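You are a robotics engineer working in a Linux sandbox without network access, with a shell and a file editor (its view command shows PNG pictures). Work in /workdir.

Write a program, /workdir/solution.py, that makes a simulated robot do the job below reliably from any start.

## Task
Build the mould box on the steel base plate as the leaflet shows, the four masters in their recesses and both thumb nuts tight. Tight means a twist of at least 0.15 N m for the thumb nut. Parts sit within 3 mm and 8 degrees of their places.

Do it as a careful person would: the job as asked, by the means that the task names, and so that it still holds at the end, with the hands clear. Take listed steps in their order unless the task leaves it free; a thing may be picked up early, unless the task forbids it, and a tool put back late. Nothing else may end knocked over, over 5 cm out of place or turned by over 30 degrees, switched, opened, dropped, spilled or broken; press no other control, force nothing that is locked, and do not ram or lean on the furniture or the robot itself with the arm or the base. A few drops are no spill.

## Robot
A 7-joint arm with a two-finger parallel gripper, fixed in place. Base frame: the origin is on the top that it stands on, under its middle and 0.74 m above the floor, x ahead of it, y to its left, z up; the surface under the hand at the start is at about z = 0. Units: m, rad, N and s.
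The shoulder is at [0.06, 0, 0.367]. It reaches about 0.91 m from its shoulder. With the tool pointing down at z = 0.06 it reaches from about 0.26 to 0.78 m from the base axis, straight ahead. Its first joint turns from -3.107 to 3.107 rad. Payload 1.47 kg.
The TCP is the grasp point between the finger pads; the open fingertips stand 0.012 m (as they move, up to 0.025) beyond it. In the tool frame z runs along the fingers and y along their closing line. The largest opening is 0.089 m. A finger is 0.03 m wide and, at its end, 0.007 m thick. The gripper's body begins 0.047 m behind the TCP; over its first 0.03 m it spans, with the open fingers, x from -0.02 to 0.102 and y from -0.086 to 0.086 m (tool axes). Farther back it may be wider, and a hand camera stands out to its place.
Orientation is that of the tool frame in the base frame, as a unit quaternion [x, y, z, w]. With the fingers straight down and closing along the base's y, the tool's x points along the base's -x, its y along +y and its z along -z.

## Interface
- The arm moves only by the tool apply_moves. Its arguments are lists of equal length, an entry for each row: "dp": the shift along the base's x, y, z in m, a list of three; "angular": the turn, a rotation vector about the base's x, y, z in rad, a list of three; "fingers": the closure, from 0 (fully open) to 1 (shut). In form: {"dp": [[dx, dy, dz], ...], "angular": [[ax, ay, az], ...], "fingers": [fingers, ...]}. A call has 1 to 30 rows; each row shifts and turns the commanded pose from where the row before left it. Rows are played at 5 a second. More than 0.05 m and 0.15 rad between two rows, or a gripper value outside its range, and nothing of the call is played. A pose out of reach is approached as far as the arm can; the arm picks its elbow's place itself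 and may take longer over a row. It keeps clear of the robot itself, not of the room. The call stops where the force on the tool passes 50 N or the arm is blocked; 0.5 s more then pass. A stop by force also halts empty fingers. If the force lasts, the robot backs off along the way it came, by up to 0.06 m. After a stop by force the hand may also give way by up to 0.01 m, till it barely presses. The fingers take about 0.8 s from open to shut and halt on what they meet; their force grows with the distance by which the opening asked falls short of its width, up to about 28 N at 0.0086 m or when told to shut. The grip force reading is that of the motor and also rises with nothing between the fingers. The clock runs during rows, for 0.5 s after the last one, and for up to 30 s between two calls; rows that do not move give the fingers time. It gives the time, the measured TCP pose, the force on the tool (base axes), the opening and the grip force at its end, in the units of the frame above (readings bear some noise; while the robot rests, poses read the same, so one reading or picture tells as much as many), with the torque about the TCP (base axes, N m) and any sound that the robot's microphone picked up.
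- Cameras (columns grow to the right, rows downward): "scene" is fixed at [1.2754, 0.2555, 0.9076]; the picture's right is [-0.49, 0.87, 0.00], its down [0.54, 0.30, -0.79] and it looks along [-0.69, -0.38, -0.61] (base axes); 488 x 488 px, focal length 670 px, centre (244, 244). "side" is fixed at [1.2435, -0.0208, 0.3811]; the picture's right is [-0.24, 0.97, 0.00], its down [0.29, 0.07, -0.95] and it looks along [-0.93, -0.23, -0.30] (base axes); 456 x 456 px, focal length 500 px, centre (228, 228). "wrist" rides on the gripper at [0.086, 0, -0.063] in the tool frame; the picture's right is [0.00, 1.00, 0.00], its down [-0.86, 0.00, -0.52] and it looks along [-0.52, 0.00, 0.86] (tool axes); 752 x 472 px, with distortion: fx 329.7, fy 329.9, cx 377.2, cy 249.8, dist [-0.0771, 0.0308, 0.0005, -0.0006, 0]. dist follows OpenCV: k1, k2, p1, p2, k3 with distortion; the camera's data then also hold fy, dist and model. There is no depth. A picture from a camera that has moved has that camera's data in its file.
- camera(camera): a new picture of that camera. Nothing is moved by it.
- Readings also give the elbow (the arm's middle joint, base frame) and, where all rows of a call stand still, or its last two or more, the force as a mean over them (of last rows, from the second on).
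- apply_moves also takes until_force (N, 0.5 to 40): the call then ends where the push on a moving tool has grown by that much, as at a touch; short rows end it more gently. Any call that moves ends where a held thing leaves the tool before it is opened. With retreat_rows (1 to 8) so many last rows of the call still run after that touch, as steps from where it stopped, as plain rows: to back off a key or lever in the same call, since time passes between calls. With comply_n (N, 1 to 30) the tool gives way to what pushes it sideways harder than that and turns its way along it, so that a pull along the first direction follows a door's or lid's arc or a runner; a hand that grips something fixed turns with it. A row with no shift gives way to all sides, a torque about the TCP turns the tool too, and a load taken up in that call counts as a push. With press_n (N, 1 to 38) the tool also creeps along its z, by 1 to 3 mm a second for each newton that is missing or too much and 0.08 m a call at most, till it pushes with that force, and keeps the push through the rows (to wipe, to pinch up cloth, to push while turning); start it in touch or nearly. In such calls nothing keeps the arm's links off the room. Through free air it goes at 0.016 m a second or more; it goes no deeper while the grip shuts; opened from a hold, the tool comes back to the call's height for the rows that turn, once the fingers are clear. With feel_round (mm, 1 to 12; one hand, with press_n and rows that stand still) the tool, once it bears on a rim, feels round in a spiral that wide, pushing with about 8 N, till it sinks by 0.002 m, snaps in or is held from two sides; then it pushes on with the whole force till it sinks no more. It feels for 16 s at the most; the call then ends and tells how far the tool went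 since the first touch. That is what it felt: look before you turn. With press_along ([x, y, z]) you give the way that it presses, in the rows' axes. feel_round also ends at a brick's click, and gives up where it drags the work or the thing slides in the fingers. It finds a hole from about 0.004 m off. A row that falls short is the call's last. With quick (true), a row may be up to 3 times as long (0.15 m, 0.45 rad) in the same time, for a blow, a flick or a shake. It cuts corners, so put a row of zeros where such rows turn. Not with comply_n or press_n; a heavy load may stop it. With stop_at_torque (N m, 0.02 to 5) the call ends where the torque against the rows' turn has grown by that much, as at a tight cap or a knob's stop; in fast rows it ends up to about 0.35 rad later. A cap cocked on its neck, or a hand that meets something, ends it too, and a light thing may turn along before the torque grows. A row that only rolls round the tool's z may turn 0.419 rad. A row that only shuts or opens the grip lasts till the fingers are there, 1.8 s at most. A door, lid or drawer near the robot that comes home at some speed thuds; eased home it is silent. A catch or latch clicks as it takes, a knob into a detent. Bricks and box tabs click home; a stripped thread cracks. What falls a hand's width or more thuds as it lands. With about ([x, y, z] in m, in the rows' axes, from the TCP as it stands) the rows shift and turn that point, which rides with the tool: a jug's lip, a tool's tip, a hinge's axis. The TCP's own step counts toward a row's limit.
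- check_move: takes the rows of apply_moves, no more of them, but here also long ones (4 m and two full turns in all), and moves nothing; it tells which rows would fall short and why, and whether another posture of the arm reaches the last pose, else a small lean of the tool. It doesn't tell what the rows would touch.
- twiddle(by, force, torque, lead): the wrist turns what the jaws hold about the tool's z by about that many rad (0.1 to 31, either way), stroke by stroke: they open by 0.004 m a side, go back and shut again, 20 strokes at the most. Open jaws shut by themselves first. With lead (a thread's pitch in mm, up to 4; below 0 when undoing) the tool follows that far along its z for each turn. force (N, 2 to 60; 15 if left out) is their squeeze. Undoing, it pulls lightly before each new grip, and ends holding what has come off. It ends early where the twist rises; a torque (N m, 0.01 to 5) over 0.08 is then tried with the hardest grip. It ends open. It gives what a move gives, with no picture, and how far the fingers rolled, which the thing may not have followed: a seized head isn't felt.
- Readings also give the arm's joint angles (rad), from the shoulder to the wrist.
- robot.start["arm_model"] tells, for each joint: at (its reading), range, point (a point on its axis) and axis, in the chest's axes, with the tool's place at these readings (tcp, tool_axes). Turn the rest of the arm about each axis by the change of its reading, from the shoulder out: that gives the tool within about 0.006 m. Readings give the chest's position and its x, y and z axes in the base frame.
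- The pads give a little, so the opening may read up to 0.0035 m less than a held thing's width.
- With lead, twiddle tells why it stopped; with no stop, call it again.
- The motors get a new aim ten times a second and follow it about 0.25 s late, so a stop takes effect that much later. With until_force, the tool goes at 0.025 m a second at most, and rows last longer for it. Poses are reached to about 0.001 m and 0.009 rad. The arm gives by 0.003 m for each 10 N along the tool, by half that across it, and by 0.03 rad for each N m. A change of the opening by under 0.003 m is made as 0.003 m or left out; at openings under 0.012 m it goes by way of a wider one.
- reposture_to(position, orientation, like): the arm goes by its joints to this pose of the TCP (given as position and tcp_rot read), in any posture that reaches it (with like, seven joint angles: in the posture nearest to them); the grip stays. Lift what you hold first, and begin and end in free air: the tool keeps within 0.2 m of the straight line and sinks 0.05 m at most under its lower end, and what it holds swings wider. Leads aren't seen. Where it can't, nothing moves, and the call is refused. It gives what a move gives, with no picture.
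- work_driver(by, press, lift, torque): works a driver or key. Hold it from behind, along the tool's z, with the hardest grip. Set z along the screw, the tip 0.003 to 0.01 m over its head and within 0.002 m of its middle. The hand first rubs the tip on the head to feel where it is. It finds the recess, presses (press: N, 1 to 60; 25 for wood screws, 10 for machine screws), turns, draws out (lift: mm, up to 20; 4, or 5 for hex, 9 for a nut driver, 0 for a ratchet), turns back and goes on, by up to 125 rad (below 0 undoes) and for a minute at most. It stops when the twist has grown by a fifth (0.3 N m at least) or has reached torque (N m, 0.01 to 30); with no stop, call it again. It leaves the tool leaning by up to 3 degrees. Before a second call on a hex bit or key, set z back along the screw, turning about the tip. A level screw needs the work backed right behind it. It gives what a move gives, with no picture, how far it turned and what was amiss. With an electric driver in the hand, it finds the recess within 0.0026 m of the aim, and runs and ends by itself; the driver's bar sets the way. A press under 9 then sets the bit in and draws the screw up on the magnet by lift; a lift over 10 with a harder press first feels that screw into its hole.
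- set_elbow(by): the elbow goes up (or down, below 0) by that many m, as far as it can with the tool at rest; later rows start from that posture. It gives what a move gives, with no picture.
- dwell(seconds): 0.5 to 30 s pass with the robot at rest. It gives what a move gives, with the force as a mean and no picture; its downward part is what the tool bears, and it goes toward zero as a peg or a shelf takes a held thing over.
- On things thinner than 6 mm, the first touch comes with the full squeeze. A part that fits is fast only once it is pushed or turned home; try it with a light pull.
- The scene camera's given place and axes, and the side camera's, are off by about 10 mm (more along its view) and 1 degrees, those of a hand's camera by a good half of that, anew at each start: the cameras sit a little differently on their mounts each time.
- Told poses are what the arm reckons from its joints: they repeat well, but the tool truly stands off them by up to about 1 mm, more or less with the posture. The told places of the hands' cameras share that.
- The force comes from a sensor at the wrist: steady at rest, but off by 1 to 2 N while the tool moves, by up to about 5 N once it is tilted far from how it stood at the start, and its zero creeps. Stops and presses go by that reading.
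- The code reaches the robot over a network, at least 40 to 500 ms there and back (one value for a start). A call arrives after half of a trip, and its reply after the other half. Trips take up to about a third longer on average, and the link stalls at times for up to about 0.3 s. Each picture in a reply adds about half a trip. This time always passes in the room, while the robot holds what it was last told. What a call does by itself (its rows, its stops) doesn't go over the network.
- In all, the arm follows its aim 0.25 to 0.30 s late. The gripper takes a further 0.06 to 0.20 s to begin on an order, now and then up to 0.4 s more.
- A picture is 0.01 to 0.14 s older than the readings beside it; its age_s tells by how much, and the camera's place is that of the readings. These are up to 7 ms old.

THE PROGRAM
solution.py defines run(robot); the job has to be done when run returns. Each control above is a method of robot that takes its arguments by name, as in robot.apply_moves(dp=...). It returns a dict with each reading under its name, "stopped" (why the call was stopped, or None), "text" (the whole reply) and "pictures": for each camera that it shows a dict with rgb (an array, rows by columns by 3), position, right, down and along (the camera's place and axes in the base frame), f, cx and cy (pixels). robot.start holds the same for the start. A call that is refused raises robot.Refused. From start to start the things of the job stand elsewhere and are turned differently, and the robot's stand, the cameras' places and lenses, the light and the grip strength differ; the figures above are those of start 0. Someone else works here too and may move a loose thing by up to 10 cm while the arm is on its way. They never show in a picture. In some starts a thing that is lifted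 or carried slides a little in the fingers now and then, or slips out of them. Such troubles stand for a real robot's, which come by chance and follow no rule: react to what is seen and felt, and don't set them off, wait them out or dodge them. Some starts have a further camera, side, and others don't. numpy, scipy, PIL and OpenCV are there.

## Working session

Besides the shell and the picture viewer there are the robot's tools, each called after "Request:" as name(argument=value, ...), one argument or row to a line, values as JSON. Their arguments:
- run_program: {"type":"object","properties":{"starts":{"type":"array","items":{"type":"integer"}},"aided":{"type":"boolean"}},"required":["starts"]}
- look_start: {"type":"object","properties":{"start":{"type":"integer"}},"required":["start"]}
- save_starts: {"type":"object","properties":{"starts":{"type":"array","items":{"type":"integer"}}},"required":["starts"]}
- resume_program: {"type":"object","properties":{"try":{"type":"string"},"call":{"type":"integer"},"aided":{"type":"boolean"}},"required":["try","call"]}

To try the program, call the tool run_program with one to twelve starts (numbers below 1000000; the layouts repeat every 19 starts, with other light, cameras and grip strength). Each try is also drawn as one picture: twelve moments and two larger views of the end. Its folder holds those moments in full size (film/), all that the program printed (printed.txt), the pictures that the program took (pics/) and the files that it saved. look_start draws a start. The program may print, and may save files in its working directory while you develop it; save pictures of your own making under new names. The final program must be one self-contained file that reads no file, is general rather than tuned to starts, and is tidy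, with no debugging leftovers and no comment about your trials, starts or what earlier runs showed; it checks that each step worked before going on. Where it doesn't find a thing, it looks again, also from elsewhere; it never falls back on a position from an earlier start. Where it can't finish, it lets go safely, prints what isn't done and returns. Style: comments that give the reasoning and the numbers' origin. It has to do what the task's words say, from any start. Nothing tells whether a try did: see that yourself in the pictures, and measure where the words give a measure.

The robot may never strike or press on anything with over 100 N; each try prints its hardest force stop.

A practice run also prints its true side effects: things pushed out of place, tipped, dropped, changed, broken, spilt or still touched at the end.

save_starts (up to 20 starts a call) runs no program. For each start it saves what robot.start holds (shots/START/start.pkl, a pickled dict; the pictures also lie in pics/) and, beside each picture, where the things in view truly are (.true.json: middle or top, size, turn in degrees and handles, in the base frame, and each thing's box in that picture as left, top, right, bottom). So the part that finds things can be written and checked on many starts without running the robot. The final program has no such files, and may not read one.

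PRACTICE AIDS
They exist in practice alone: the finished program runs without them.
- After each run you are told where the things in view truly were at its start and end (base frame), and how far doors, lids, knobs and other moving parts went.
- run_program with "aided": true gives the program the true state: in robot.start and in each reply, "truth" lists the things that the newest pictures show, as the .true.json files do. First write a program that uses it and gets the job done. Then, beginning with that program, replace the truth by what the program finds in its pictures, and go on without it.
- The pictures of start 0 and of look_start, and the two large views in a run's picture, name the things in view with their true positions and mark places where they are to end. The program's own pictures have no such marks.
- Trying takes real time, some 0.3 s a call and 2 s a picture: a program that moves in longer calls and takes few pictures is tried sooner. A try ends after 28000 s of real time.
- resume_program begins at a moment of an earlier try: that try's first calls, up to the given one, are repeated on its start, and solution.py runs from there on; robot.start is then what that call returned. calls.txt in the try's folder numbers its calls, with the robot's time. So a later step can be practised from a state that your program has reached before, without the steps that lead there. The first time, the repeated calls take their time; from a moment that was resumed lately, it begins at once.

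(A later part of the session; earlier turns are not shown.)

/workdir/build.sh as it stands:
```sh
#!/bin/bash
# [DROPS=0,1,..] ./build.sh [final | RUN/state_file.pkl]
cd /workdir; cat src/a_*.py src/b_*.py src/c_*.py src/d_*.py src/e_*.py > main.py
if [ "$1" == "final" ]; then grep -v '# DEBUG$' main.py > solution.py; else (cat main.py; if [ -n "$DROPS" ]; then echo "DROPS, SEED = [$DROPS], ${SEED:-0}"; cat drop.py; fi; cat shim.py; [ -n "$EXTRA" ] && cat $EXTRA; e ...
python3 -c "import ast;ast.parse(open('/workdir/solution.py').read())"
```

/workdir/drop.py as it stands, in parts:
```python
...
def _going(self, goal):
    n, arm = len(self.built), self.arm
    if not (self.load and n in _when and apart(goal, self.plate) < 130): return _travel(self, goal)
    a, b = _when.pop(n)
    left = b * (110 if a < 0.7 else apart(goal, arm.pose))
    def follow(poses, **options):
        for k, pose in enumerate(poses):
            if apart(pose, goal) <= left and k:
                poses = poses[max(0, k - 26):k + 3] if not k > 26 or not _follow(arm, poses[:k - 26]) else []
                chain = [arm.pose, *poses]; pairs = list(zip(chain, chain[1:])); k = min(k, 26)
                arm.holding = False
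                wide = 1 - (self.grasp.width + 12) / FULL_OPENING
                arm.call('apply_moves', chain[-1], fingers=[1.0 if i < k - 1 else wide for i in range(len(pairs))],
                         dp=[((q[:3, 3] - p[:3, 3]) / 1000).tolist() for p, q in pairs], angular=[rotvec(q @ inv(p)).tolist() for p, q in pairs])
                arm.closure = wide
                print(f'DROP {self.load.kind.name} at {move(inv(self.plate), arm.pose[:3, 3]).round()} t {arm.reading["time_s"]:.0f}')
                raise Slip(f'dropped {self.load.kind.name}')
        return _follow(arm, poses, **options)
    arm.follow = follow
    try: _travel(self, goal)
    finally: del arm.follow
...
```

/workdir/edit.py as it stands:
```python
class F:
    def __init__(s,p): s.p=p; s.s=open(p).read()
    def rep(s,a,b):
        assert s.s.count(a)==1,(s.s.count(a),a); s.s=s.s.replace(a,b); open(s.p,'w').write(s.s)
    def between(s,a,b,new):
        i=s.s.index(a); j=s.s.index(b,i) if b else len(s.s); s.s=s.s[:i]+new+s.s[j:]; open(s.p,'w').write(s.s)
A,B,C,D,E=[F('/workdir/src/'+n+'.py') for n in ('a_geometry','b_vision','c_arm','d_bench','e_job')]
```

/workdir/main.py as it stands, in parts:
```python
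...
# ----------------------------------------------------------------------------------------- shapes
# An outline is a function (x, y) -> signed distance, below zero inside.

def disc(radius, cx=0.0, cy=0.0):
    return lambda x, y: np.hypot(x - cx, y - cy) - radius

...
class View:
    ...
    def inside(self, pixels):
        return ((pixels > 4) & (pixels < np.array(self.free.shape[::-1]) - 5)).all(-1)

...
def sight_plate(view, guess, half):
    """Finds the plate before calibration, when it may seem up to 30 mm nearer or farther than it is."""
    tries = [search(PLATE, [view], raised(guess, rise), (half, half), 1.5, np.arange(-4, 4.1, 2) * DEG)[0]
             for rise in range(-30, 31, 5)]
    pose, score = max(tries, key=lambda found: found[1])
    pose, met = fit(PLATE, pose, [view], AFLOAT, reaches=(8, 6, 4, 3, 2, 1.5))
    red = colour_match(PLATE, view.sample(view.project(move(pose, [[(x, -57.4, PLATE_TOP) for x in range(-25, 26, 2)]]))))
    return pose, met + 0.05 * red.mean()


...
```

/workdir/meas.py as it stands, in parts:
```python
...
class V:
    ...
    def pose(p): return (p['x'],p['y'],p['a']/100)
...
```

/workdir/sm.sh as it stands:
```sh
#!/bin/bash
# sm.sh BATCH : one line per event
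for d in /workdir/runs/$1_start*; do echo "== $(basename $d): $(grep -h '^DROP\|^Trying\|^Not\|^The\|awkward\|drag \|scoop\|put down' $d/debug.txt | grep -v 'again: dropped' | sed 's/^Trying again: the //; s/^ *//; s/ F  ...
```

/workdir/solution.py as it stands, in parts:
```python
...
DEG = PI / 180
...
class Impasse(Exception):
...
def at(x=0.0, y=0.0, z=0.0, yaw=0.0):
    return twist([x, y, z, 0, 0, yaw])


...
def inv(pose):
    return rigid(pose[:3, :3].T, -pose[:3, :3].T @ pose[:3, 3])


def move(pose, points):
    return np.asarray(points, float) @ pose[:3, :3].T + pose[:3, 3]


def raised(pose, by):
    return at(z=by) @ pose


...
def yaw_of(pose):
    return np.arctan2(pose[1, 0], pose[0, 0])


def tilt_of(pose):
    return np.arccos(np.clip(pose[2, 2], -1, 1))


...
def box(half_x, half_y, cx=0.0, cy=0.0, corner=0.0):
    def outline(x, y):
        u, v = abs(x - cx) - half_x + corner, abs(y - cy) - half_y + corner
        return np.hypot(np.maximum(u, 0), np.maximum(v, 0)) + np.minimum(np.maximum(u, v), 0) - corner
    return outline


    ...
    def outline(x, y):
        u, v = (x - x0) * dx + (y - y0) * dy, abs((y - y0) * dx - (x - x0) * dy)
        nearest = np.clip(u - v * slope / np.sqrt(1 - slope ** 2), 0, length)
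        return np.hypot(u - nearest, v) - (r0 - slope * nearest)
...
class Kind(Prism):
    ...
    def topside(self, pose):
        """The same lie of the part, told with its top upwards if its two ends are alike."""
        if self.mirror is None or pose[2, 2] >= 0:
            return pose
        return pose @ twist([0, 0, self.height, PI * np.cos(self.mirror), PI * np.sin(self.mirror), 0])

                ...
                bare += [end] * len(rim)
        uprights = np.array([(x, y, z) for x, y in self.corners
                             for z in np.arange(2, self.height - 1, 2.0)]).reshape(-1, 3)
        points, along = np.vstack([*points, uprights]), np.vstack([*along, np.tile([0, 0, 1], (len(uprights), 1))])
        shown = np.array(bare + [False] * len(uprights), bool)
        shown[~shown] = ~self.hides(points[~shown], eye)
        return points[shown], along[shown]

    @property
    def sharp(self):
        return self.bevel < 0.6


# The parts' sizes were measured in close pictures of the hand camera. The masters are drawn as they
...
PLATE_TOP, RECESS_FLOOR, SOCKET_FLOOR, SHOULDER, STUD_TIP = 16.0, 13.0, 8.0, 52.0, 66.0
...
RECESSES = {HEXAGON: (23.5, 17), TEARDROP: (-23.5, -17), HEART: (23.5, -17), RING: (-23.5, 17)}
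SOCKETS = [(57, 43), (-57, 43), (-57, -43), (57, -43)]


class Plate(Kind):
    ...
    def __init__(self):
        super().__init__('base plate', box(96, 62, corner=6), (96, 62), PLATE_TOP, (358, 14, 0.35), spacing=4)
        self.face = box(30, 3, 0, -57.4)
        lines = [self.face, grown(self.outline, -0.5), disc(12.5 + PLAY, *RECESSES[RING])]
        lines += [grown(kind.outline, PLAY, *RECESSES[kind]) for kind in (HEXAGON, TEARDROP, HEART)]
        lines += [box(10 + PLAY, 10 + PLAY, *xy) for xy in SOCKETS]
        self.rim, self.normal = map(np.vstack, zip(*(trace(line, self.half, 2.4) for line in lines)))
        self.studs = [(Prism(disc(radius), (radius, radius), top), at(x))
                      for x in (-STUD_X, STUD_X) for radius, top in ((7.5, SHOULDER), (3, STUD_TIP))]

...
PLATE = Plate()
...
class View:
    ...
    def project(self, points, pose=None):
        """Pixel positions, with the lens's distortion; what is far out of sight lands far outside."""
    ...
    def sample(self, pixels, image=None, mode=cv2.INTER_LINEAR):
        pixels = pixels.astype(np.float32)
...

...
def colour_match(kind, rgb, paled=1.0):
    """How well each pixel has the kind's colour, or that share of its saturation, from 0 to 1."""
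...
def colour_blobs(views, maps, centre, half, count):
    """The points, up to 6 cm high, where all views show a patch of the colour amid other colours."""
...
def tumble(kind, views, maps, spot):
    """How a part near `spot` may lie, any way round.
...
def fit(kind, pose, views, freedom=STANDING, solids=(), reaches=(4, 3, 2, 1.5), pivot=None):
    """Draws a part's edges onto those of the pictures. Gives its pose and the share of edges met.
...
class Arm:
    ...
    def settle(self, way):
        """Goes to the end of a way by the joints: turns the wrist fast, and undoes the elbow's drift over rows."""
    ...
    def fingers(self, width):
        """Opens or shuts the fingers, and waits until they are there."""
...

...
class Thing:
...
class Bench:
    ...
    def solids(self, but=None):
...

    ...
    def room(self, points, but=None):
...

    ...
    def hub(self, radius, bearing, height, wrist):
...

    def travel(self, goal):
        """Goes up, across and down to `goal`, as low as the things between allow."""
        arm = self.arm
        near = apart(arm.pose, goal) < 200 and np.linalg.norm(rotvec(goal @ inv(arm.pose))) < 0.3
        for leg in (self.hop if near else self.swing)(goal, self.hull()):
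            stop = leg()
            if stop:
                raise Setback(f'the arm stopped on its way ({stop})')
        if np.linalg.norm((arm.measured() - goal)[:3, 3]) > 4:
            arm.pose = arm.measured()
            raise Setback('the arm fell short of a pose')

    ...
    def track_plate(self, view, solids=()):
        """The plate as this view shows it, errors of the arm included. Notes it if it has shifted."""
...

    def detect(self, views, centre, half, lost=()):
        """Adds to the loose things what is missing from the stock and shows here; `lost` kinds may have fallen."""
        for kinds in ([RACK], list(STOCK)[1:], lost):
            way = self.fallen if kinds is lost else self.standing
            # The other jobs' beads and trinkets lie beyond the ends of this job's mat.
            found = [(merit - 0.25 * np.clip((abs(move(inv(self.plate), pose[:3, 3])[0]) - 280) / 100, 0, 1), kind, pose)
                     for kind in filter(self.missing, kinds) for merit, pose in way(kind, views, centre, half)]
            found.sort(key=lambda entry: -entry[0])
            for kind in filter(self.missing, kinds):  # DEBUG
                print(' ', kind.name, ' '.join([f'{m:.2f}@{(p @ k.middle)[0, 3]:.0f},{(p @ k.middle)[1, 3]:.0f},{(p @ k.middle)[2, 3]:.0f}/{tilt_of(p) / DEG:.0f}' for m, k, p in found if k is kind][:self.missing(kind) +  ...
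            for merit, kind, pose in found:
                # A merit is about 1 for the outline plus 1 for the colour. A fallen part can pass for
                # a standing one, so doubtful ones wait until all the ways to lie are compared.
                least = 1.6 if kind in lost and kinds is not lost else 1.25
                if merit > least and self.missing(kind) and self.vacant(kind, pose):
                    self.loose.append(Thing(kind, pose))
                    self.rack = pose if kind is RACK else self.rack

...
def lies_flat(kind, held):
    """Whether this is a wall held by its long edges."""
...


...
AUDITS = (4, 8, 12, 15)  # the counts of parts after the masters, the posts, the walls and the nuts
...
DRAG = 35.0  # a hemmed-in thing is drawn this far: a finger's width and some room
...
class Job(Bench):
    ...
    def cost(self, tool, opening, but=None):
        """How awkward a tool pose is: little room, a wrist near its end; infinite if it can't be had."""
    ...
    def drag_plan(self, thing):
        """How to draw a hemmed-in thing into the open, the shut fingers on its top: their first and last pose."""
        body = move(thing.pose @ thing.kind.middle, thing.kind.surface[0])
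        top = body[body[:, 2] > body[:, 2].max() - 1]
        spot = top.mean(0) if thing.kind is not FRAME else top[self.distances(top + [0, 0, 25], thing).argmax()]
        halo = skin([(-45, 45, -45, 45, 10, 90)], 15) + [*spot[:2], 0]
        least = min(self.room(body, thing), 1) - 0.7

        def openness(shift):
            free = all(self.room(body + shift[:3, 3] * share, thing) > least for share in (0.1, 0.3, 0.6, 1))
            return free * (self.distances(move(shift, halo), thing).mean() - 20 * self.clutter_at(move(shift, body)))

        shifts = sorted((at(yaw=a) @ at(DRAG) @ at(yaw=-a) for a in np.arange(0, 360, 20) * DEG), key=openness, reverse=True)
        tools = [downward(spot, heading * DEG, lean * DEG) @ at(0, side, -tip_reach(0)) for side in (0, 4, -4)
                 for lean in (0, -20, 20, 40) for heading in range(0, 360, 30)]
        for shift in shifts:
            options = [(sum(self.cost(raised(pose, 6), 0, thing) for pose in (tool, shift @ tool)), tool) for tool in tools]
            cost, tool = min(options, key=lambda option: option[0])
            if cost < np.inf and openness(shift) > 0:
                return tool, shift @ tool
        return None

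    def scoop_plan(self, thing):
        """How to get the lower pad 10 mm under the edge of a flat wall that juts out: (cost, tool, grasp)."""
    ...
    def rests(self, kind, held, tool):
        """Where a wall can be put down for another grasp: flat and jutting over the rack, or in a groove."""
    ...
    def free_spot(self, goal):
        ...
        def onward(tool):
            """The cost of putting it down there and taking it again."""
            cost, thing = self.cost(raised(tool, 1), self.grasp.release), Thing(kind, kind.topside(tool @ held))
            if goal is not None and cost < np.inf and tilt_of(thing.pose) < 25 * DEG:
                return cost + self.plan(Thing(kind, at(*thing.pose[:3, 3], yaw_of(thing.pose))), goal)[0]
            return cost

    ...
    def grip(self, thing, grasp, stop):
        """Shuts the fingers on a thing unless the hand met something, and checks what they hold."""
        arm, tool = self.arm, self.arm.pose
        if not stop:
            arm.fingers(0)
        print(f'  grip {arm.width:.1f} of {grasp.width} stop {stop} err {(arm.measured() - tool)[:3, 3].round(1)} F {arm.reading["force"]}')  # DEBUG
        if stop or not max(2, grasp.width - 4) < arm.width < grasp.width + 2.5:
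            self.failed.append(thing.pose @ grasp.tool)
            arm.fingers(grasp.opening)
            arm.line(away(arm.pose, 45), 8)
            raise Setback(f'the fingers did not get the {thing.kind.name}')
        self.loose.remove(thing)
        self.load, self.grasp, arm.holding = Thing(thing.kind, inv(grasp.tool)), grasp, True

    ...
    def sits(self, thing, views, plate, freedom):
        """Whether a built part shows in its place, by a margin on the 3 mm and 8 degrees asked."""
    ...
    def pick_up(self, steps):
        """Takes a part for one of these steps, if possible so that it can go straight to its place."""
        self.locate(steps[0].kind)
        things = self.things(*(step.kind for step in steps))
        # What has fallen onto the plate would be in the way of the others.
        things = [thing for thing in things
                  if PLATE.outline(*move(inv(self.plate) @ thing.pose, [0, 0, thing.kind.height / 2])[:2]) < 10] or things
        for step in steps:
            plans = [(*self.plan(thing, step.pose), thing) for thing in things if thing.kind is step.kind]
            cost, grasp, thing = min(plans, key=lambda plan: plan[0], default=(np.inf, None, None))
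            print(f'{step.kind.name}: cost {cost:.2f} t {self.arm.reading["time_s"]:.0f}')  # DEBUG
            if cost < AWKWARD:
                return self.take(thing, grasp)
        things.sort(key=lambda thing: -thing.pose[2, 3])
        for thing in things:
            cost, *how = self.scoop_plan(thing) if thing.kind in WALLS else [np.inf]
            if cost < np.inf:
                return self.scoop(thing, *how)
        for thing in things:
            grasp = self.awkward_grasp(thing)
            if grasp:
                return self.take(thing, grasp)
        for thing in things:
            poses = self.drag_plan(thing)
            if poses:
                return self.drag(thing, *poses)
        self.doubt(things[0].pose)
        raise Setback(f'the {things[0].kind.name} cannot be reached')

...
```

Request:
resume_program(
  try="024_start43",
  call=549,
  aided=true,
)

```text
start 43: the program ran to its end; ended at 1954 s after 322 calls; force stops 0; side effects: none; picture: runs/027_start43/film.png
truly, at the start (base frame, m): ring master middle [0.487, 0.363, 0.006], turned 68.0 degrees; hexagon master middle [0.415, 0.302, 0.006], turned -10.0 degrees; teardrop master middle [0.224, 0.188, 0.006], turned 55.0 degrees; heart master middle [0.508, 0.056, 0.006], turned -104.0 degrees; corner post middle [0.677, 0.181, 0.022], turned 22.0 degrees; corner post middle [0.336, 0.251, 0.022], turned 70.0 degrees; corner post middle [0.396, 0.228, 0.022], turned 116.0 degrees; corner post middle [0.642, 0.153, 0.022], turned -24.0 degrees; long wall middle [0.372, 0.095, 0.024], turned -135.0 degrees; long wall middle [0.393, 0.074, 0.024], turned -135.0 degrees; short wall middle [0.33, 0.137, 0.024], turned -135.0 degrees; short wall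 middle [0.351, 0.116, 0.024], turned -135.0 degrees; clamp frame middle [0.609, 0.415, 0.004], turned 150.0 degrees; thumb nut middle [0.697, 0.52, 0.008], turned 15.0 degrees; thumb nut middle [0.61, 0.111, 0.008], turned -153.0 degrees; moulding base plate middle [0.53, 0.211, 0.033], turned -135.0 degrees
truly, at the end (base frame, m): ring master middle [0.558, 0.217, 0.019], turned -22.0 degrees; hexagon master middle [0.525, 0.184, 0.019], turned -75.0 degrees; teardrop master middle [0.534, 0.24, 0.019], turned -46.0 degrees; heart master middle [0.501, 0.208, 0.019], turned 45.0 degrees; corner post middle [0.459, 0.202, 0.03], turned 135.0 degrees; corner post middle [0.539, 0.283, 0.03], turned 46.0 degrees; corner post middle [0.52, 0.141, 0.03], turned -135.0 degrees; corner post middle [0.6, 0.223, 0.03], turned -45.0 degrees; long wall middle [0.499, 0.242, 0.034], turned -134.0 degrees; long wall middle [0.56, 0.182, 0.034], turned -135.0 degrees; short wall middle [0.49, 0.171, 0.034], turned 135.0 degrees; short wall middle [0.57, 0.253, 0.034], turned 135.0 degrees; clamp frame middle [0.53, 0.213, 0.056], turned -135.0 degrees; thumb nut middle [0.471, 0.153, 0.067], turned 54.0 degrees; thumb nut middle [0.588, 0.271, 0.067], turned 17.0 degrees; moulding base plate middle [0.53, 0.212, 0.033], turned -135.0 degrees
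The mould box is built, and both thumb nuts are tight.
real 1319 cpu 111
```

```bash
cd /workdir; tail -1 solution.py; ./sm.sh 026; ./sm.sh 027; ls runs | tail -4
```

```text
RESUME = '024_start41/state_12_call0605.pkl,024_start43/state_11_call0549.pkl,024_start44/state_09_call0452.pkl,024_start45/state_12_call0735.pkl,024_start46/state_06_call0260.pkl'
== 026_start41: awkward 1.6|down|awkward 2.2|down|OK|
== 027_start43: awkward 1.3|down|awkward 1.4|down|awkward 1.4|down|scoop 11.2|awkward 2.5|down|OK|
025_start52
025_start53
026_start41
027_start43
```

Request:
resume_program(
  try="024_start44",
  call=452,
  aided=true,
)

```text
start 44: the program ran to its end; ended at 1974 s after 384 calls; force stops 0; side effects: none; picture: runs/028_start44/film.png
truly, at the start (base frame, m): ring master middle [0.457, -0.138, 0.006], turned 73.0 degrees; hexagon master middle [0.676, -0.135, 0.006], turned -63.0 degrees; teardrop master middle [0.327, -0.055, 0.006], turned 17.0 degrees; heart master middle [0.488, -0.031, 0.006], turned 164.0 degrees; corner post middle [0.432, -0.41, 0.022], turned 158.0 degrees; corner post middle [0.481, -0.4, 0.022], turned 169.0 degrees; corner post middle [0.44, -0.074, 0.022], turned 173.0 degrees; corner post middle [0.28, -0.336, 0.022], turned -9.0 degrees; long wall middle [0.284, -0.234, 0.024], turned 171.0 degrees; long wall middle [0.28, -0.263, 0.024], turned 171.0 degrees; short wall middle [0.294, -0.174, 0.024], turned 171.0 degrees; short wall middle [0.289, -0.204, 0.024], turned 171.0 degrees; clamp frame middle [0.677, -0.301, 0.004], turned -90.0 degrees; thumb nut middle [0.374, -0.083, 0.008], turned 76.0 degrees; thumb nut middle [0.59, -0.392, 0.008], turned -113.0 degrees; moulding base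 plate middle [0.474, -0.275, 0.033], turned 180.0 degrees
truly, at the end (base frame, m): ring master middle [0.498, -0.292, 0.019], turned 79.0 degrees; hexagon master middle [0.45, -0.292, 0.019], turned -120.0 degrees; teardrop master middle [0.498, -0.258, 0.019], turned -90.0 degrees; heart master middle [0.451, -0.258, 0.019], turned -179.0 degrees; corner post middle [0.531, -0.232, 0.03], turned 1.0 degrees; corner post middle [0.417, -0.232, 0.03], turned 90.0 degrees; corner post middle [0.417, -0.318, 0.03], turned -180.0 degrees; corner post middle [0.531, -0.318, 0.03], turned -91.0 degrees; long wall middle [0.474, -0.318, 0.034], turned 0.0 degrees; long wall middle [0.474, -0.232, 0.034], turned 180.0 degrees; short wall middle [0.531, -0.276, 0.034], turned 90.0 degrees; short wall middle [0.417, -0.276, 0.034], turned 90.0 degrees; clamp frame middle [0.475, -0.275, 0.056], turned 0.0 degrees; thumb nut middle [0.557, -0.275, 0.067], turned -66.0 degrees; thumb nut middle [0.391, -0.275, 0.067], turned 48.0 degrees; moulding base plate middle [0.474, -0.275, 0.033], turned -180.0 degrees
Trying again: the fingers did not get the short wall.
The mould box is built, and both thumb nuts are tight.
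real 1735 cpu 129
```

Request:
resume_program(
  try="024_start45",
  call=735,
  aided=true,
)

```text
start 45: the program ran to its end; ended at 2045 s after 179 calls; force stops 0; side effects: none; picture: runs/029_start45/film.png
truly, at the start (base frame, m): ring master middle [0.461, -0.077, 0.006], turned 57.0 degrees; hexagon master middle [0.426, -0.345, 0.006], turned 29.0 degrees; teardrop master middle [0.68, -0.041, 0.006], turned 35.0 degrees; heart master middle [0.402, 0.04, 0.006], turned -142.0 degrees; corner post middle [0.423, -0.126, 0.022], turned -115.0 degrees; corner post middle [0.378, -0.322, 0.022], turned -160.0 degrees; corner post middle [0.266, -0.38, 0.022], turned -140.0 degrees; corner post middle [0.319, -0.296, 0.022], turned -146.0 degrees; long wall middle [0.309, -0.2, 0.024], turned 180.0 degrees; long wall middle [0.309, -0.23, 0.024], turned 180.0 degrees; short wall middle [0.309, -0.14, 0.024], turned 180.0 degrees; short wall middle [0.309, -0.17, 0.024], turned 180.0 degrees; clamp frame middle [0.699, -0.213, 0.004], turned -88.0 degrees; thumb nut middle [0.82, -0.131, 0.008], turned 156.0 degrees; thumb nut middle [0.509, 0.026, 0.008], turned 82.0 degrees; moulding base plate middle [0.524, -0.225, 0.033], turned 180.0 degrees
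truly, at the end (base frame, m): ring master middle [0.547, -0.242, 0.019], turned -33.0 degrees; hexagon master middle [0.5, -0.243, 0.019], turned -60.0 degrees; teardrop master middle [0.547, -0.208, 0.019], turned -92.0 degrees; heart master middle [0.5, -0.208, 0.019], turned -179.0 degrees; corner post middle [0.581, -0.268, 0.03], turned -90.0 degrees; corner post middle [0.581, -0.182, 0.03], turned 0.0 degrees; corner post middle [0.467, -0.182, 0.03], turned 90.0 degrees; corner post middle [0.467, -0.268, 0.03], turned 180.0 degrees; long wall middle [0.524, -0.182, 0.034], turned 180.0 degrees; long wall middle [0.524, -0.269, 0.034], turned -180.0 degrees; short wall middle [0.467, -0.226, 0.034], turned 90.0 degrees; short wall middle [0.581, -0.225, 0.034], turned 90.0 degrees; clamp frame middle [0.524, -0.225, 0.056], turned 180.0 degrees; thumb nut middle [0.441, -0.225, 0.067], turned -115.0 degrees; thumb nut middle [0.607, -0.225, 0.067], turned -113.0 degrees; moulding base plate middle [0.524, -0.225, 0.033], turned -180.0 degrees
Trying again: the part slipped out of the fingers.
Trying again: the thumb nut is not where it was seen.
The mould box is built, and both thumb nuts are tight.
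real 1484 cpu 51
```

```bash
cd /workdir; ./sm.sh 028; ./sm.sh 029; grep -B5 -A8 "slipped" runs/029_start45/debug.txt | cut -c1-140; cat x_walls.py; EXTRA=x_walls.py ./build.sh 024_start46/state_06_call0260.pkl
```

```text
== 028_start44: awkward inf|awkward 2.9|down|awkward 11.0|fingers did not get the short wall.|awkward inf|awkward 2.9|down|awkward 3.5|down|scoop 9.2|OK|
== 029_start45: awkward 1.4|down|part slipped out of the fingers.|awkward 2.3|thumb nut is not where it was seen.|OK|
 plate 0.72 [ 0.1 -0.2 -0.3] 0.1
  sits clamp frame 0.69 [-0.4  0.2  0.1] [-0.5  0.1 -0.2]
thumb nut: cost 1.97 t 1546
  near: met 0.73 moved [ 0.6  1.  -0. ] 0.0
  grip 24.8 of 24.5 stop None err [ 0.1  0.1 -0. ] F [0.9, 1.1, 0.4]
Trying again: the part slipped out of the fingers.
  thumb nut 1.69@518,28,8/0 0.23@499,16,8/0
thumb nut: cost 1.74 t 1587
  near: met 0.73 moved [-0.9 -0.2 -0. ] 0.0
  grip 24.0 of 24.5 stop None err [-0.1  0.1 -0.1] F [1.2, 1.0, -0.1]
  held 0.70 [ 0.4  0.1 -0.1] [ 0. -0. -0.] plate 0.82 [-0.3  0.6 -0.5] 0.1
  lower short 5.9 err [ 0.5 -0.3] F [3.1, 0.8, -2.4] T [-0.11, 0.12, 0.02]
  twiddle -4.1 19.024 None [0.9, 1.2, -0.2] [-0.16, 0.16, 0.0]
  twiddle -3.3 15.813 None [1.2, 1.1, 0.0] [-0.14, 0.19, 0.0]
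del STEPS[12:]
```

Request:
resume_program(
  try="024_start46",
  call=260,
  aided=true,
)

```text
start 46: the program ran to its end; ended at 1000 s after 307 calls; force stops 0; side effects: none; picture: runs/030_start46/film.png
truly, at the start (base frame, m): ring master middle [0.549, -0.069, 0.006], turned -121.0 degrees; hexagon master middle [0.723, -0.058, 0.006], turned 37.0 degrees; teardrop master middle [0.379, -0.376, 0.006], turned -38.0 degrees; heart master middle [0.714, -0.183, 0.006], turned -79.0 degrees; corner post middle [0.445, -0.336, 0.022], turned -13.0 degrees; corner post middle [0.306, -0.113, 0.022], turned -123.0 degrees; corner post middle [0.462, -0.385, 0.022], turned 71.0 degrees; corner post middle [0.536, -0.393, 0.022], turned 64.0 degrees; long wall middle [0.361, -0.261, 0.024], turned 176.0 degrees; long wall middle [0.359, -0.291, 0.024], turned 176.0 degrees; short wall middle [0.365, -0.201, 0.024], turned 176.0 degrees; short wall middle [0.363, -0.231, 0.024], turned 176.0 degrees; clamp frame middle [0.789, -0.309, 0.004], turned -91.0 degrees; thumb nut middle [0.585, -0.177, 0.008], turned -125.0 degrees; thumb nut middle [0.642, -0.088, 0.008], turned -4.0 degrees; hair slide middle [0.206, -0.385, 0.006], turned -176.0 degrees
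truly, at the end (base frame, m): ring master middle [0.597, -0.292, 0.019], turned 130.0 degrees; hexagon master middle [0.551, -0.292, 0.019], turned 0.0 degrees; teardrop master middle [0.598, -0.257, 0.019], turned -90.0 degrees; heart master middle [0.551, -0.257, 0.019], turned -180.0 degrees; corner post middle [0.631, -0.318, 0.03], turned -90.0 degrees; corner post middle [0.517, -0.232, 0.03], turned 90.0 degrees; corner post middle [0.517, -0.318, 0.03], turned 179.0 degrees; corner post middle [0.631, -0.232, 0.03], turned 0.0 degrees; long wall middle [0.575, -0.231, 0.034], turned -180.0 degrees; long wall middle [0.575, -0.318, 0.034], turned -180.0 degrees; short wall middle [0.518, -0.275, 0.034], turned 90.0 degrees; short wall middle [0.631, -0.276, 0.034], turned 90.0 degrees; clamp frame middle [0.789, -0.309, 0.004], turned -91.0 degrees; thumb nut middle [0.585, -0.177, 0.008], turned -125.0 degrees; thumb nut middle [0.642, -0.088, 0.008], turned -4.0 degrees; moulding base plate middle [0.574, -0.275, 0.033], turned 180.0 degrees
The mould box is built, and both thumb nuts are tight.
real 948 cpu 60
```

```bash
cd /workdir; ./sm.sh 030; ./build.sh final; python3 -m pyflakes solution.py 2>&1 | head; awk 'length > 120 {print FILENAME":"FNR": "length}' solution.py | wc -l; awk 'length > 120 {print FNR": "$0}' solution.py; grep -n "partial\|islice\|product\|suppress\|lru_cache\|cached_property" solution.py; wc solution.py
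```

```text
== 030_start46: OK|
python3.13: No module named pyflakes
15
233:             for inset, drop, shown in ((1, 0, slope != end), (0, 1, slope != side), (0.5, 0.5, side & end & self.sharp)):
662:     red = colour_match(PLATE, view.sample(view.project(move(pose, [[(x, -57.4, PLATE_TOP) for x in range(-25, 26, 2)]]))))
864:             near = (z < 140) & (np.linalg.norm(points - pose[:3, 3], axis=1) < np.hypot(*prism.half) + prism.height + 30)
921:             turn = [self.hub(*(a, b)[turn_at][:3], wrist) for wrist in np.linspace(a[3], b[3], int(abs(a[3] - b[3]) / 0.14) + 2)]
926:                         lambda: arm.settle(arc[:1] if turn_at else turn) if abs(arm.swivel) > 0.5 or not turn_at else None,
1093:         guesses = [pose for spot in colour_blobs(views, maps, centre, half, 3) for pose in tumble(kind, views, maps, spot)]
1111:             found = [(merit - 0.25 * np.clip((abs(move(inv(self.plate), pose[:3, 3])[0]) - 280) / 100, 0, 1), kind, pose)
1286:         (1.2, 1.2, 0), (-1.2, -1.2, 0), (1.2, -1.2, 0), (-1.2, 1.2, 0), (2.5, 0, 0), (-2.5, 0, 0), (0, 2, 0), (0, -2, 0)]
1292: SCOOPS = (40 * DEG, 48 * DEG)  # slopes of the pad that goes under it: the flattest that clears the bench, and one for cramped places
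1364:         shifts = sorted((at(yaw=a) @ at(DRAG) @ at(yaw=-a) for a in np.arange(0, 360, 20) * DEG), key=openness, reverse=True)
1368:             options = [(sum(self.cost(raised(pose, 6), 0, thing) for pose in (tool, shift @ tool)), tool) for tool in tools]
1420:             options = [(onward(rest) + (self.scoop_plan(Thing(kind, rest @ held))[0] if lies_flat(kind, held) else 0), rest)
1450:         fits = [fit(kind, guess, [view], freedom, self.solids(thing), pivot=at(*centre, yaw_of(guess))) for guess in guesses]
1685:                   if PLATE.outline(*move(inv(self.plate) @ thing.pose, [0, 0, thing.kind.height / 2])[:2]) < 10] or things
1732:         if not self.sits(step, [view], self.track_plate(view), (1, 1, 0.5, 0.01, 0.01, 0.05)) or len(self.built) in AUDITS:
9:from contextlib import suppress
10:from functools import cached_property, lru_cache, partial
11:from itertools import islice, product
214:    @cached_property
389:@lru_cache
443:        """The picture on a level grid of points: its colours, its gradients' products and its worth.
1381:            for slope, x, turn in product(SCOOPS, wall_spots(kind), (0, PI)):
1400:                    for along, turn in product((0, -25, 25), (-PI / 2, PI / 2)):
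1434:        for tool in islice(free, 40):
1785:        with suppress(Setback):
1788:        with suppress(Setback):
1792:        with suppress(Setback):
 1805 12481 93875 solution.py
```

```bash
cd /workdir; cat > /tmp/e.py <<'EOF'
exec(open('edit.py').read())
A.rep("cached_property, lru_cache, partial", "cached_property, lru_cache")
A.rep("""            for inset, drop, shown in ((1, 0, slope != end), (0, 1, slope != side), (0.5, 0.5, side & end & self.sharp)):
""", """            sharp = side & end & (self.bevel < 0.6)
            for inset, drop, shown in ((1, 0, slope != end), (0, 1, slope != side), (0.5, 0.5, sharp)):
""")
A.rep("""
    @property
    def sharp(self):
        return self.bevel < 0.6
""", "")
B.rep("""    red = colour_match(PLATE, view.sample(view.project(move(pose, [[(x, -57.4, PLATE_TOP) for x in range(-25, 26, 2)]]))))
    return pose, met + 0.05 * red.mean()
""", """    mark = view.project(move(pose, [[(x, MARK_Y, PLATE_TOP) for x in range(-25, 26, 2)]]))
    return pose, met + 0.05 * colour_match(PLATE, view.sample(mark)).mean()
""")
A.rep("self.face = box(30, 3, 0, -57.4)", "self.face = box(30, 3, 0, MARK_Y)")
A.rep("""SOCKETS = [(57, 43), (-57, 43), (-57, -43), (57, -43)]
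""", """SOCKETS = [(57, 43), (-57, 43), (-57, -43), (57, -43)]
MARK_Y = -57.4  # the red mark, which tells the plate's front
""")
D.rep("""            near = (z < 140) & (np.linalg.norm(points - pose[:3, 3], axis=1) < np.hypot(*prism.half) + prism.height + 30)
""", """            reach = np.hypot(*prism.half) + prism.height + 30
            near = (z < 140) & (np.linalg.norm(points - pose[:3, 3], axis=1) < reach)
""")
D.rep("""            turn = [self.hub(*(a, b)[turn_at][:3], wrist) for wrist in np.linspace(a[3], b[3], int(abs(a[3] - b[3]) / 0.14) + 2)]
""", """            wrists = np.linspace(a[3], b[3], int(abs(a[3] - b[3]) / 0.14) + 2)
            turn = [self.hub(*(a, b)[turn_at][:3], wrist) for wrist in wrists]
""")
D.rep("""                        lambda: arm.settle(arc[:1] if turn_at else turn) if abs(arm.swivel) > 0.5 or not turn_at else None,
""", """                        lambda: (abs(arm.swivel) > 0.5 or not turn_at) and arm.settle(arc[:1] if turn_at else turn),
""")
D.rep("""        guesses = [pose for spot in colour_blobs(views, maps, centre, half, 3) for pose in tumble(kind, views, maps, spot)]
""", """        blobs = colour_blobs(views, maps, centre, half, 3)
        guesses = [pose for blob in blobs for pose in tumble(kind, views, maps, blob)]
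""")
D.rep("""            # The other jobs' beads and trinkets lie beyond the ends of this job's mat.
            found = [(merit - 0.25 * np.clip((abs(move(inv(self.plate), pose[:3, 3])[0]) - 280) / 100, 0, 1), kind, pose)
""", """            found = [(merit - 0.25 * self.remoteness(pose), kind, pose)
""")
D.rep("""    def detect(self, views, centre, half, lost=()):
""", """    def remoteness(self, pose):
        \"\"\"From 0 on this job's mat to 1 beyond its ends, where the beads and trinkets of other jobs lie.\"\"\"
        return np.clip((abs(move(inv(self.plate), pose[:3, 3])[0]) - 280) / 100, 0, 1)

    def detect(self, views, centre, half, lost=()):
""")
E.rep("""        (1.2, 1.2, 0), (-1.2, -1.2, 0), (1.2, -1.2, 0), (-1.2, 1.2, 0), (2.5, 0, 0), (-2.5, 0, 0), (0, 2, 0), (0, -2, 0)]
""", """        (1.2, 1.2, 0), (-1.2, -1.2, 0), (1.2, -1.2, 0), (-1.2, 1.2, 0),
        (2.5, 0, 0), (-2.5, 0, 0), (0, 2, 0), (0, -2, 0)]
""")
E.rep("""SCOOPS = (40 * DEG, 48 * DEG)  # slopes of the pad that goes under it: the flattest that clears the bench, and one for cramped places
""", """# Slopes of the pad that goes under it: the flattest that clears the bench, and one for cramped places.
SCOOPS = (40 * DEG, 48 * DEG)
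""")
E.rep("""        shifts = sorted((at(yaw=a) @ at(DRAG) @ at(yaw=-a) for a in np.arange(0, 360, 20) * DEG), key=openness, reverse=True)
""", """        shifts = [at(DRAG * np.cos(way), DRAG * np.sin(way)) for way in np.arange(0, 360, 20) * DEG]
""")
E.rep("""        for shift in shifts:
            options = [(sum(self.cost(raised(pose, 6), 0, thing) for pose in (tool, shift @ tool)), tool) for tool in tools]
""", """        for shift in sorted(shifts, key=openness, reverse=True):
            options = [(sum(self.cost(raised(pose, 6), 0, thing) for pose in (tool, shift @ tool)), tool)
                       for tool in tools]
""")
E.rep("""            cost, thing = self.cost(raised(tool, 1), self.grasp.release), Thing(kind, kind.topside(tool @ held))
            if goal is not None and cost < np.inf and tilt_of(thing.pose) < 25 * DEG:
""", """            cost, thing = self.cost(raised(tool, 1), self.grasp.release), Thing(kind, kind.topside(tool @ held))
            if goal is not None and cost < np.inf and tilt_of(thing.pose) < 25 * DEG:
""")
E.rep("""            options = [(onward(rest) + (self.scoop_plan(Thing(kind, rest @ held))[0] if lies_flat(kind, held) else 0), rest)
                       for rest in self.rests(kind, held, tool) if self.room(move(raised(rest, 1.5), body)) > 0.3]
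""", """            flat = lies_flat(kind, held)
            options = [(onward(rest) + (self.scoop_plan(Thing(kind, rest @ held))[0] if flat else 0), rest)
                       for rest in self.rests(kind, held, tool) if self.room(move(raised(rest, 1.5), body)) > 0.3]
""")
E.rep("""        fits = [fit(kind, guess, [view], freedom, self.solids(thing), pivot=at(*centre, yaw_of(guess))) for guess in guesses]
""", """        fits = [fit(kind, guess, [view], freedom, self.solids(thing), pivot=at(*centre, yaw_of(guess)))
                for guess in guesses]
""")
E.rep("""        things = [thing for thing in things
                  if PLATE.outline(*move(inv(self.plate) @ thing.pose, [0, 0, thing.kind.height / 2])[:2]) < 10] or things
""", """        things = [thing for thing in things
                  if PLATE.outline(*(inv(self.plate) @ thing.pose @ thing.kind.middle)[:2, 3]) < 10] or things
""")
E.rep("""        if not self.sits(step, [view], self.track_plate(view), (1, 1, 0.5, 0.01, 0.01, 0.05)) or len(self.built) in AUDITS:
""", """        right = self.sits(step, [view], self.track_plate(view), (1, 1, 0.5, 0.01, 0.01, 0.05))
        if not right or len(self.built) in AUDITS:
""")
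E.rep("""        arm, tool = self.arm, self.arm.pose
        if not stop:
            arm.fingers(0)
""", """        arm = self.arm
        tool = arm.pose  # DEBUG
        if not stop:
            arm.fingers(0)
""")
EOF
python3 /tmp/e.py; cat > lint.py <<'EOF'
import ast, re, sys
src = open('/workdir/solution.py').read(); tree = ast.parse(src)
for i, l in enumerate(src.split('\n'), 1):
    if len(l) > 120: print('long', i, len(l))
    if l != l.rstrip(): print('trail', i)
words = re.findall(r'\w+', src)
for n in ast.walk(tree):
    if isinstance(n, (ast.FunctionDef, ast.ClassDef)) and words.count(n.name) < 2: print('unused def', n.name)
    if isinstance(n, ast.FunctionDef):
        st = {x.id for x in ast.walk(n) if isinstance(x, ast.Name) and isinstance(x.ctx, ast.Store)} | {a.arg for a in n.args.args}
        ld = {x.id for x in ast.walk(n) if isinstance(x, ast.Name) and isinstance(x.ctx, ast.Load)}
        u = st - ld - {'_', 'self'}
        if u: print('unused in', n.name, u)
    if isinstance(n, (ast.Import, ast.ImportFrom)):
        for a in n.names:
            if words.count(a.asname or a.name) < 2: print('unused import', a.name)
    if isinstance(n, ast.Attribute) and isinstance(n.ctx, ast.Store) and words.count(n.attr) < 2: print('unused attr', n.attr)
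for n in tree.body:
    if isinstance(n, ast.Assign):
        for x in ast.walk(n):
            if isinstance(x, ast.Name) and isinstance(x.ctx, ast.Store) and x.id.isupper() and words.count(x.id) < 2: print('unused const', x.id)
L = src.split('\n')
for i, l in enumerate(L):
    if re.match(r'(def|class) |@', l) and not L[i-1].startswith(('@', '#')) and (L[i-1] or L[i-2]) and not L[i-2].startswith('# ---'): print('blank', i + 1, l)
    if l.startswith('# ---') and (L[i-1] or L[i-2]): print('blank before rule', i + 1)
    if not l and i > 2 and not L[i-1] and not L[i-2]: print('3 blanks', i + 1)
EOF
./build.sh final; python3 lint.py; grep -n "print(" solution.py
```

```text
unused in sight_plate {'score'}
unused def run
blank 98 def disc(radius, cx=0.0, cy=0.0):
blank before rule 681
1789:                print(f'Trying again: {setback}.')
1811:        print('The mould box is built, and both thumb nuts are tight.')
1815:        print(f'Not finished, as {impasse}. Still to be put in: {undone}.')
```

```bash
cd /workdir; cat > /tmp/e.py <<'EOF'
exec(open('edit.py').read())
B.rep("    pose, score = max(tries, key=lambda found: found[1])\n", "    pose, _ = max(tries, key=lambda found: found[1])\n")
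A.rep("""# An outline is a function (x, y) -> signed distance, below zero inside.

def disc(radius, cx=0.0, cy=0.0):
""", """
def disc(radius, cx=0.0, cy=0.0):
    \"\"\"An outline, like those below: a function from (x, y) to the signed distance, below zero inside.\"\"\"
""")
D.s = '\n' + D.s; open(D.p, 'w').write(D.s)
EOF
python3 /tmp/e.py; ./build.sh final; python3 lint.py; cat > ns.py <<'EOF'
import glob, pickle, numpy as np, os
n = 0
for d in sorted(glob.glob('runs/0*_start*')):
    if not os.path.exists(d + '/log.pkl'): continue
    try: start, log = pickle.load(open(d + '/log.pkl', 'rb'))
    except Exception: continue
    prev, grip = None, None
    for name, kw, r in log:
        if isinstance(r, str) or name == 'camera': continue
        w = r['gripper_width'] * 1000
        shut = name == 'apply_moves' and min(kw['fingers']) == 1
        if shut and w > 2 and grip is None: grip = (np.array(r['position']) * 1000, w, r['time_s'])
        if grip and (shut or name == 'reposture_to') and w < 2:
            p = np.array(r['position']) * 1000
            print(d[5:], 'w %.0f' % grip[1], 'rise %.0f' % (p - grip[0])[2], 'side %.0f' % np.linalg.norm((p - grip[0])[:2]), 'dt %.1f' % (r['time_s'] - grip[2]), name, (r['stopped'] or '')[:50])
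            grip = None
        if name == 'apply_moves' and not shut or name == 'twiddle': grip = None
EOF
python3 ns.py
```

```text
unused def run
blank before rule 681
3 blanks 811
010_start3 w 4 rise 78 side 144 dt 5.6 apply_moves stopped in row 5: the held thing left the tool; th
012_start2 w 15 rise 78 side 0 dt 3.6 apply_moves stopped in row 4: the held thing left the tool; th
014_start15 w 21 rise 54 side 0 dt 3.2 apply_moves stopped in row 3: the held thing left the tool; th
014_start5 w 20 rise 54 side 0 dt 2.8 apply_moves stopped in row 3: the held thing left the tool; th
016_start12 w 4 rise 54 side 1 dt 2.7 apply_moves stopped in row 4: the held thing left the tool; th
016_start4 w 4 rise 55 side 1 dt 2.6 apply_moves stopped in row 4: the held thing left the tool; th
017_start19 w 20 rise 53 side 41 dt 4.4 apply_moves stopped in row 4: the held thing left the tool; th
017_start19 w 4 rise 19 side 1 dt 1.6 apply_moves stopped in row 4: the held thing left the tool; th
017_start22 w 25 rise 58 side 171 dt 7.9 apply_moves stopped in row 13: the held thing left the tool; t
018_start28 w 25 rise 54 side 261 dt 8.9 apply_moves stopped in row 26: the held thing left the tool; t
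019_start29 w 36 rise 39 side 85 dt 7.1 reposture_to the held thing left the tool; the commanded pose i
019_start31 w 25 rise 54 side 129 dt 5.4 apply_moves stopped in row 12: the held thing left the tool; t
019_start31 w 36 rise 22 side 1 dt 2.3 apply_moves stopped in row 1: the held thing left the tool; th
019_start31 w 36 rise 38 side 117 dt 8.9 reposture_to the held thing left the tool; the commanded pose i
022_start35 w 23 rise 54 side 101 dt 6.3 reposture_to the held thing left the tool; the commanded pose i
022_start35 w 20 rise 54 side 1 dt 2.7 apply_moves stopped in row 3: the held thing left the tool; th
022_start35 w 4 rise 78 side 1 dt 2.7 apply_moves stopped in row 4: the held thing left the tool; th
024_start39 w 21 rise 78 side 1 dt 3.4 apply_moves stopped in row 4: the held thing left the tool; th
024_start39 w 24 rise 55 side 0 dt 4.1 apply_moves stopped in row 4: the held thing left the tool; th
024_start39 w 24 rise 58 side 4 dt 3.9 apply_moves stopped in row 4: the held thing left the tool; th
024_start41 w 4 rise 20 side 0 dt 1.6 apply_moves stopped in row 4: the held thing left the tool; th
024_start41 w 4 rise 63 side 16 dt 3.1 apply_moves stopped in row 4: the held thing left the tool; th
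024_start45 w 21 rise 53 side 215 dt 9.2 reposture_to the held thing left the tool; the commanded pose i
025_start48 w 20 rise 68 side 1 dt 2.8 apply_moves stopped in row 4: the held thing left the tool; th
029_start45 w 25 rise 54 side 0 dt 3.0 apply_moves stopped in row 3: the held thing left the tool; th
```

```bash
cd /workdir; cat > /tmp/e.py <<'EOF'
exec(open('edit.py').read())
D.s = D.s[1:]; open(D.p, 'w').write(D.s)
C.s = '\n' + C.s; open(C.p, 'w').write(C.s)
EOF
python3 /tmp/e.py; ./build.sh final; python3 lint.py; sed -i 's/left = b \* (110 if a < 0.7 else apart(goal, arm.pose))/left = 1e9 if a < 0.35 else b * apart(goal, arm.pose)/' drop.py; grep -n "left =" drop.py; DROPS=0,1,2,3,4 SEED=7 ./build.sh
```

```text
unused def run
14:    left = 1e9 if a < 0.35 else b * apart(goal, arm.pose)
```

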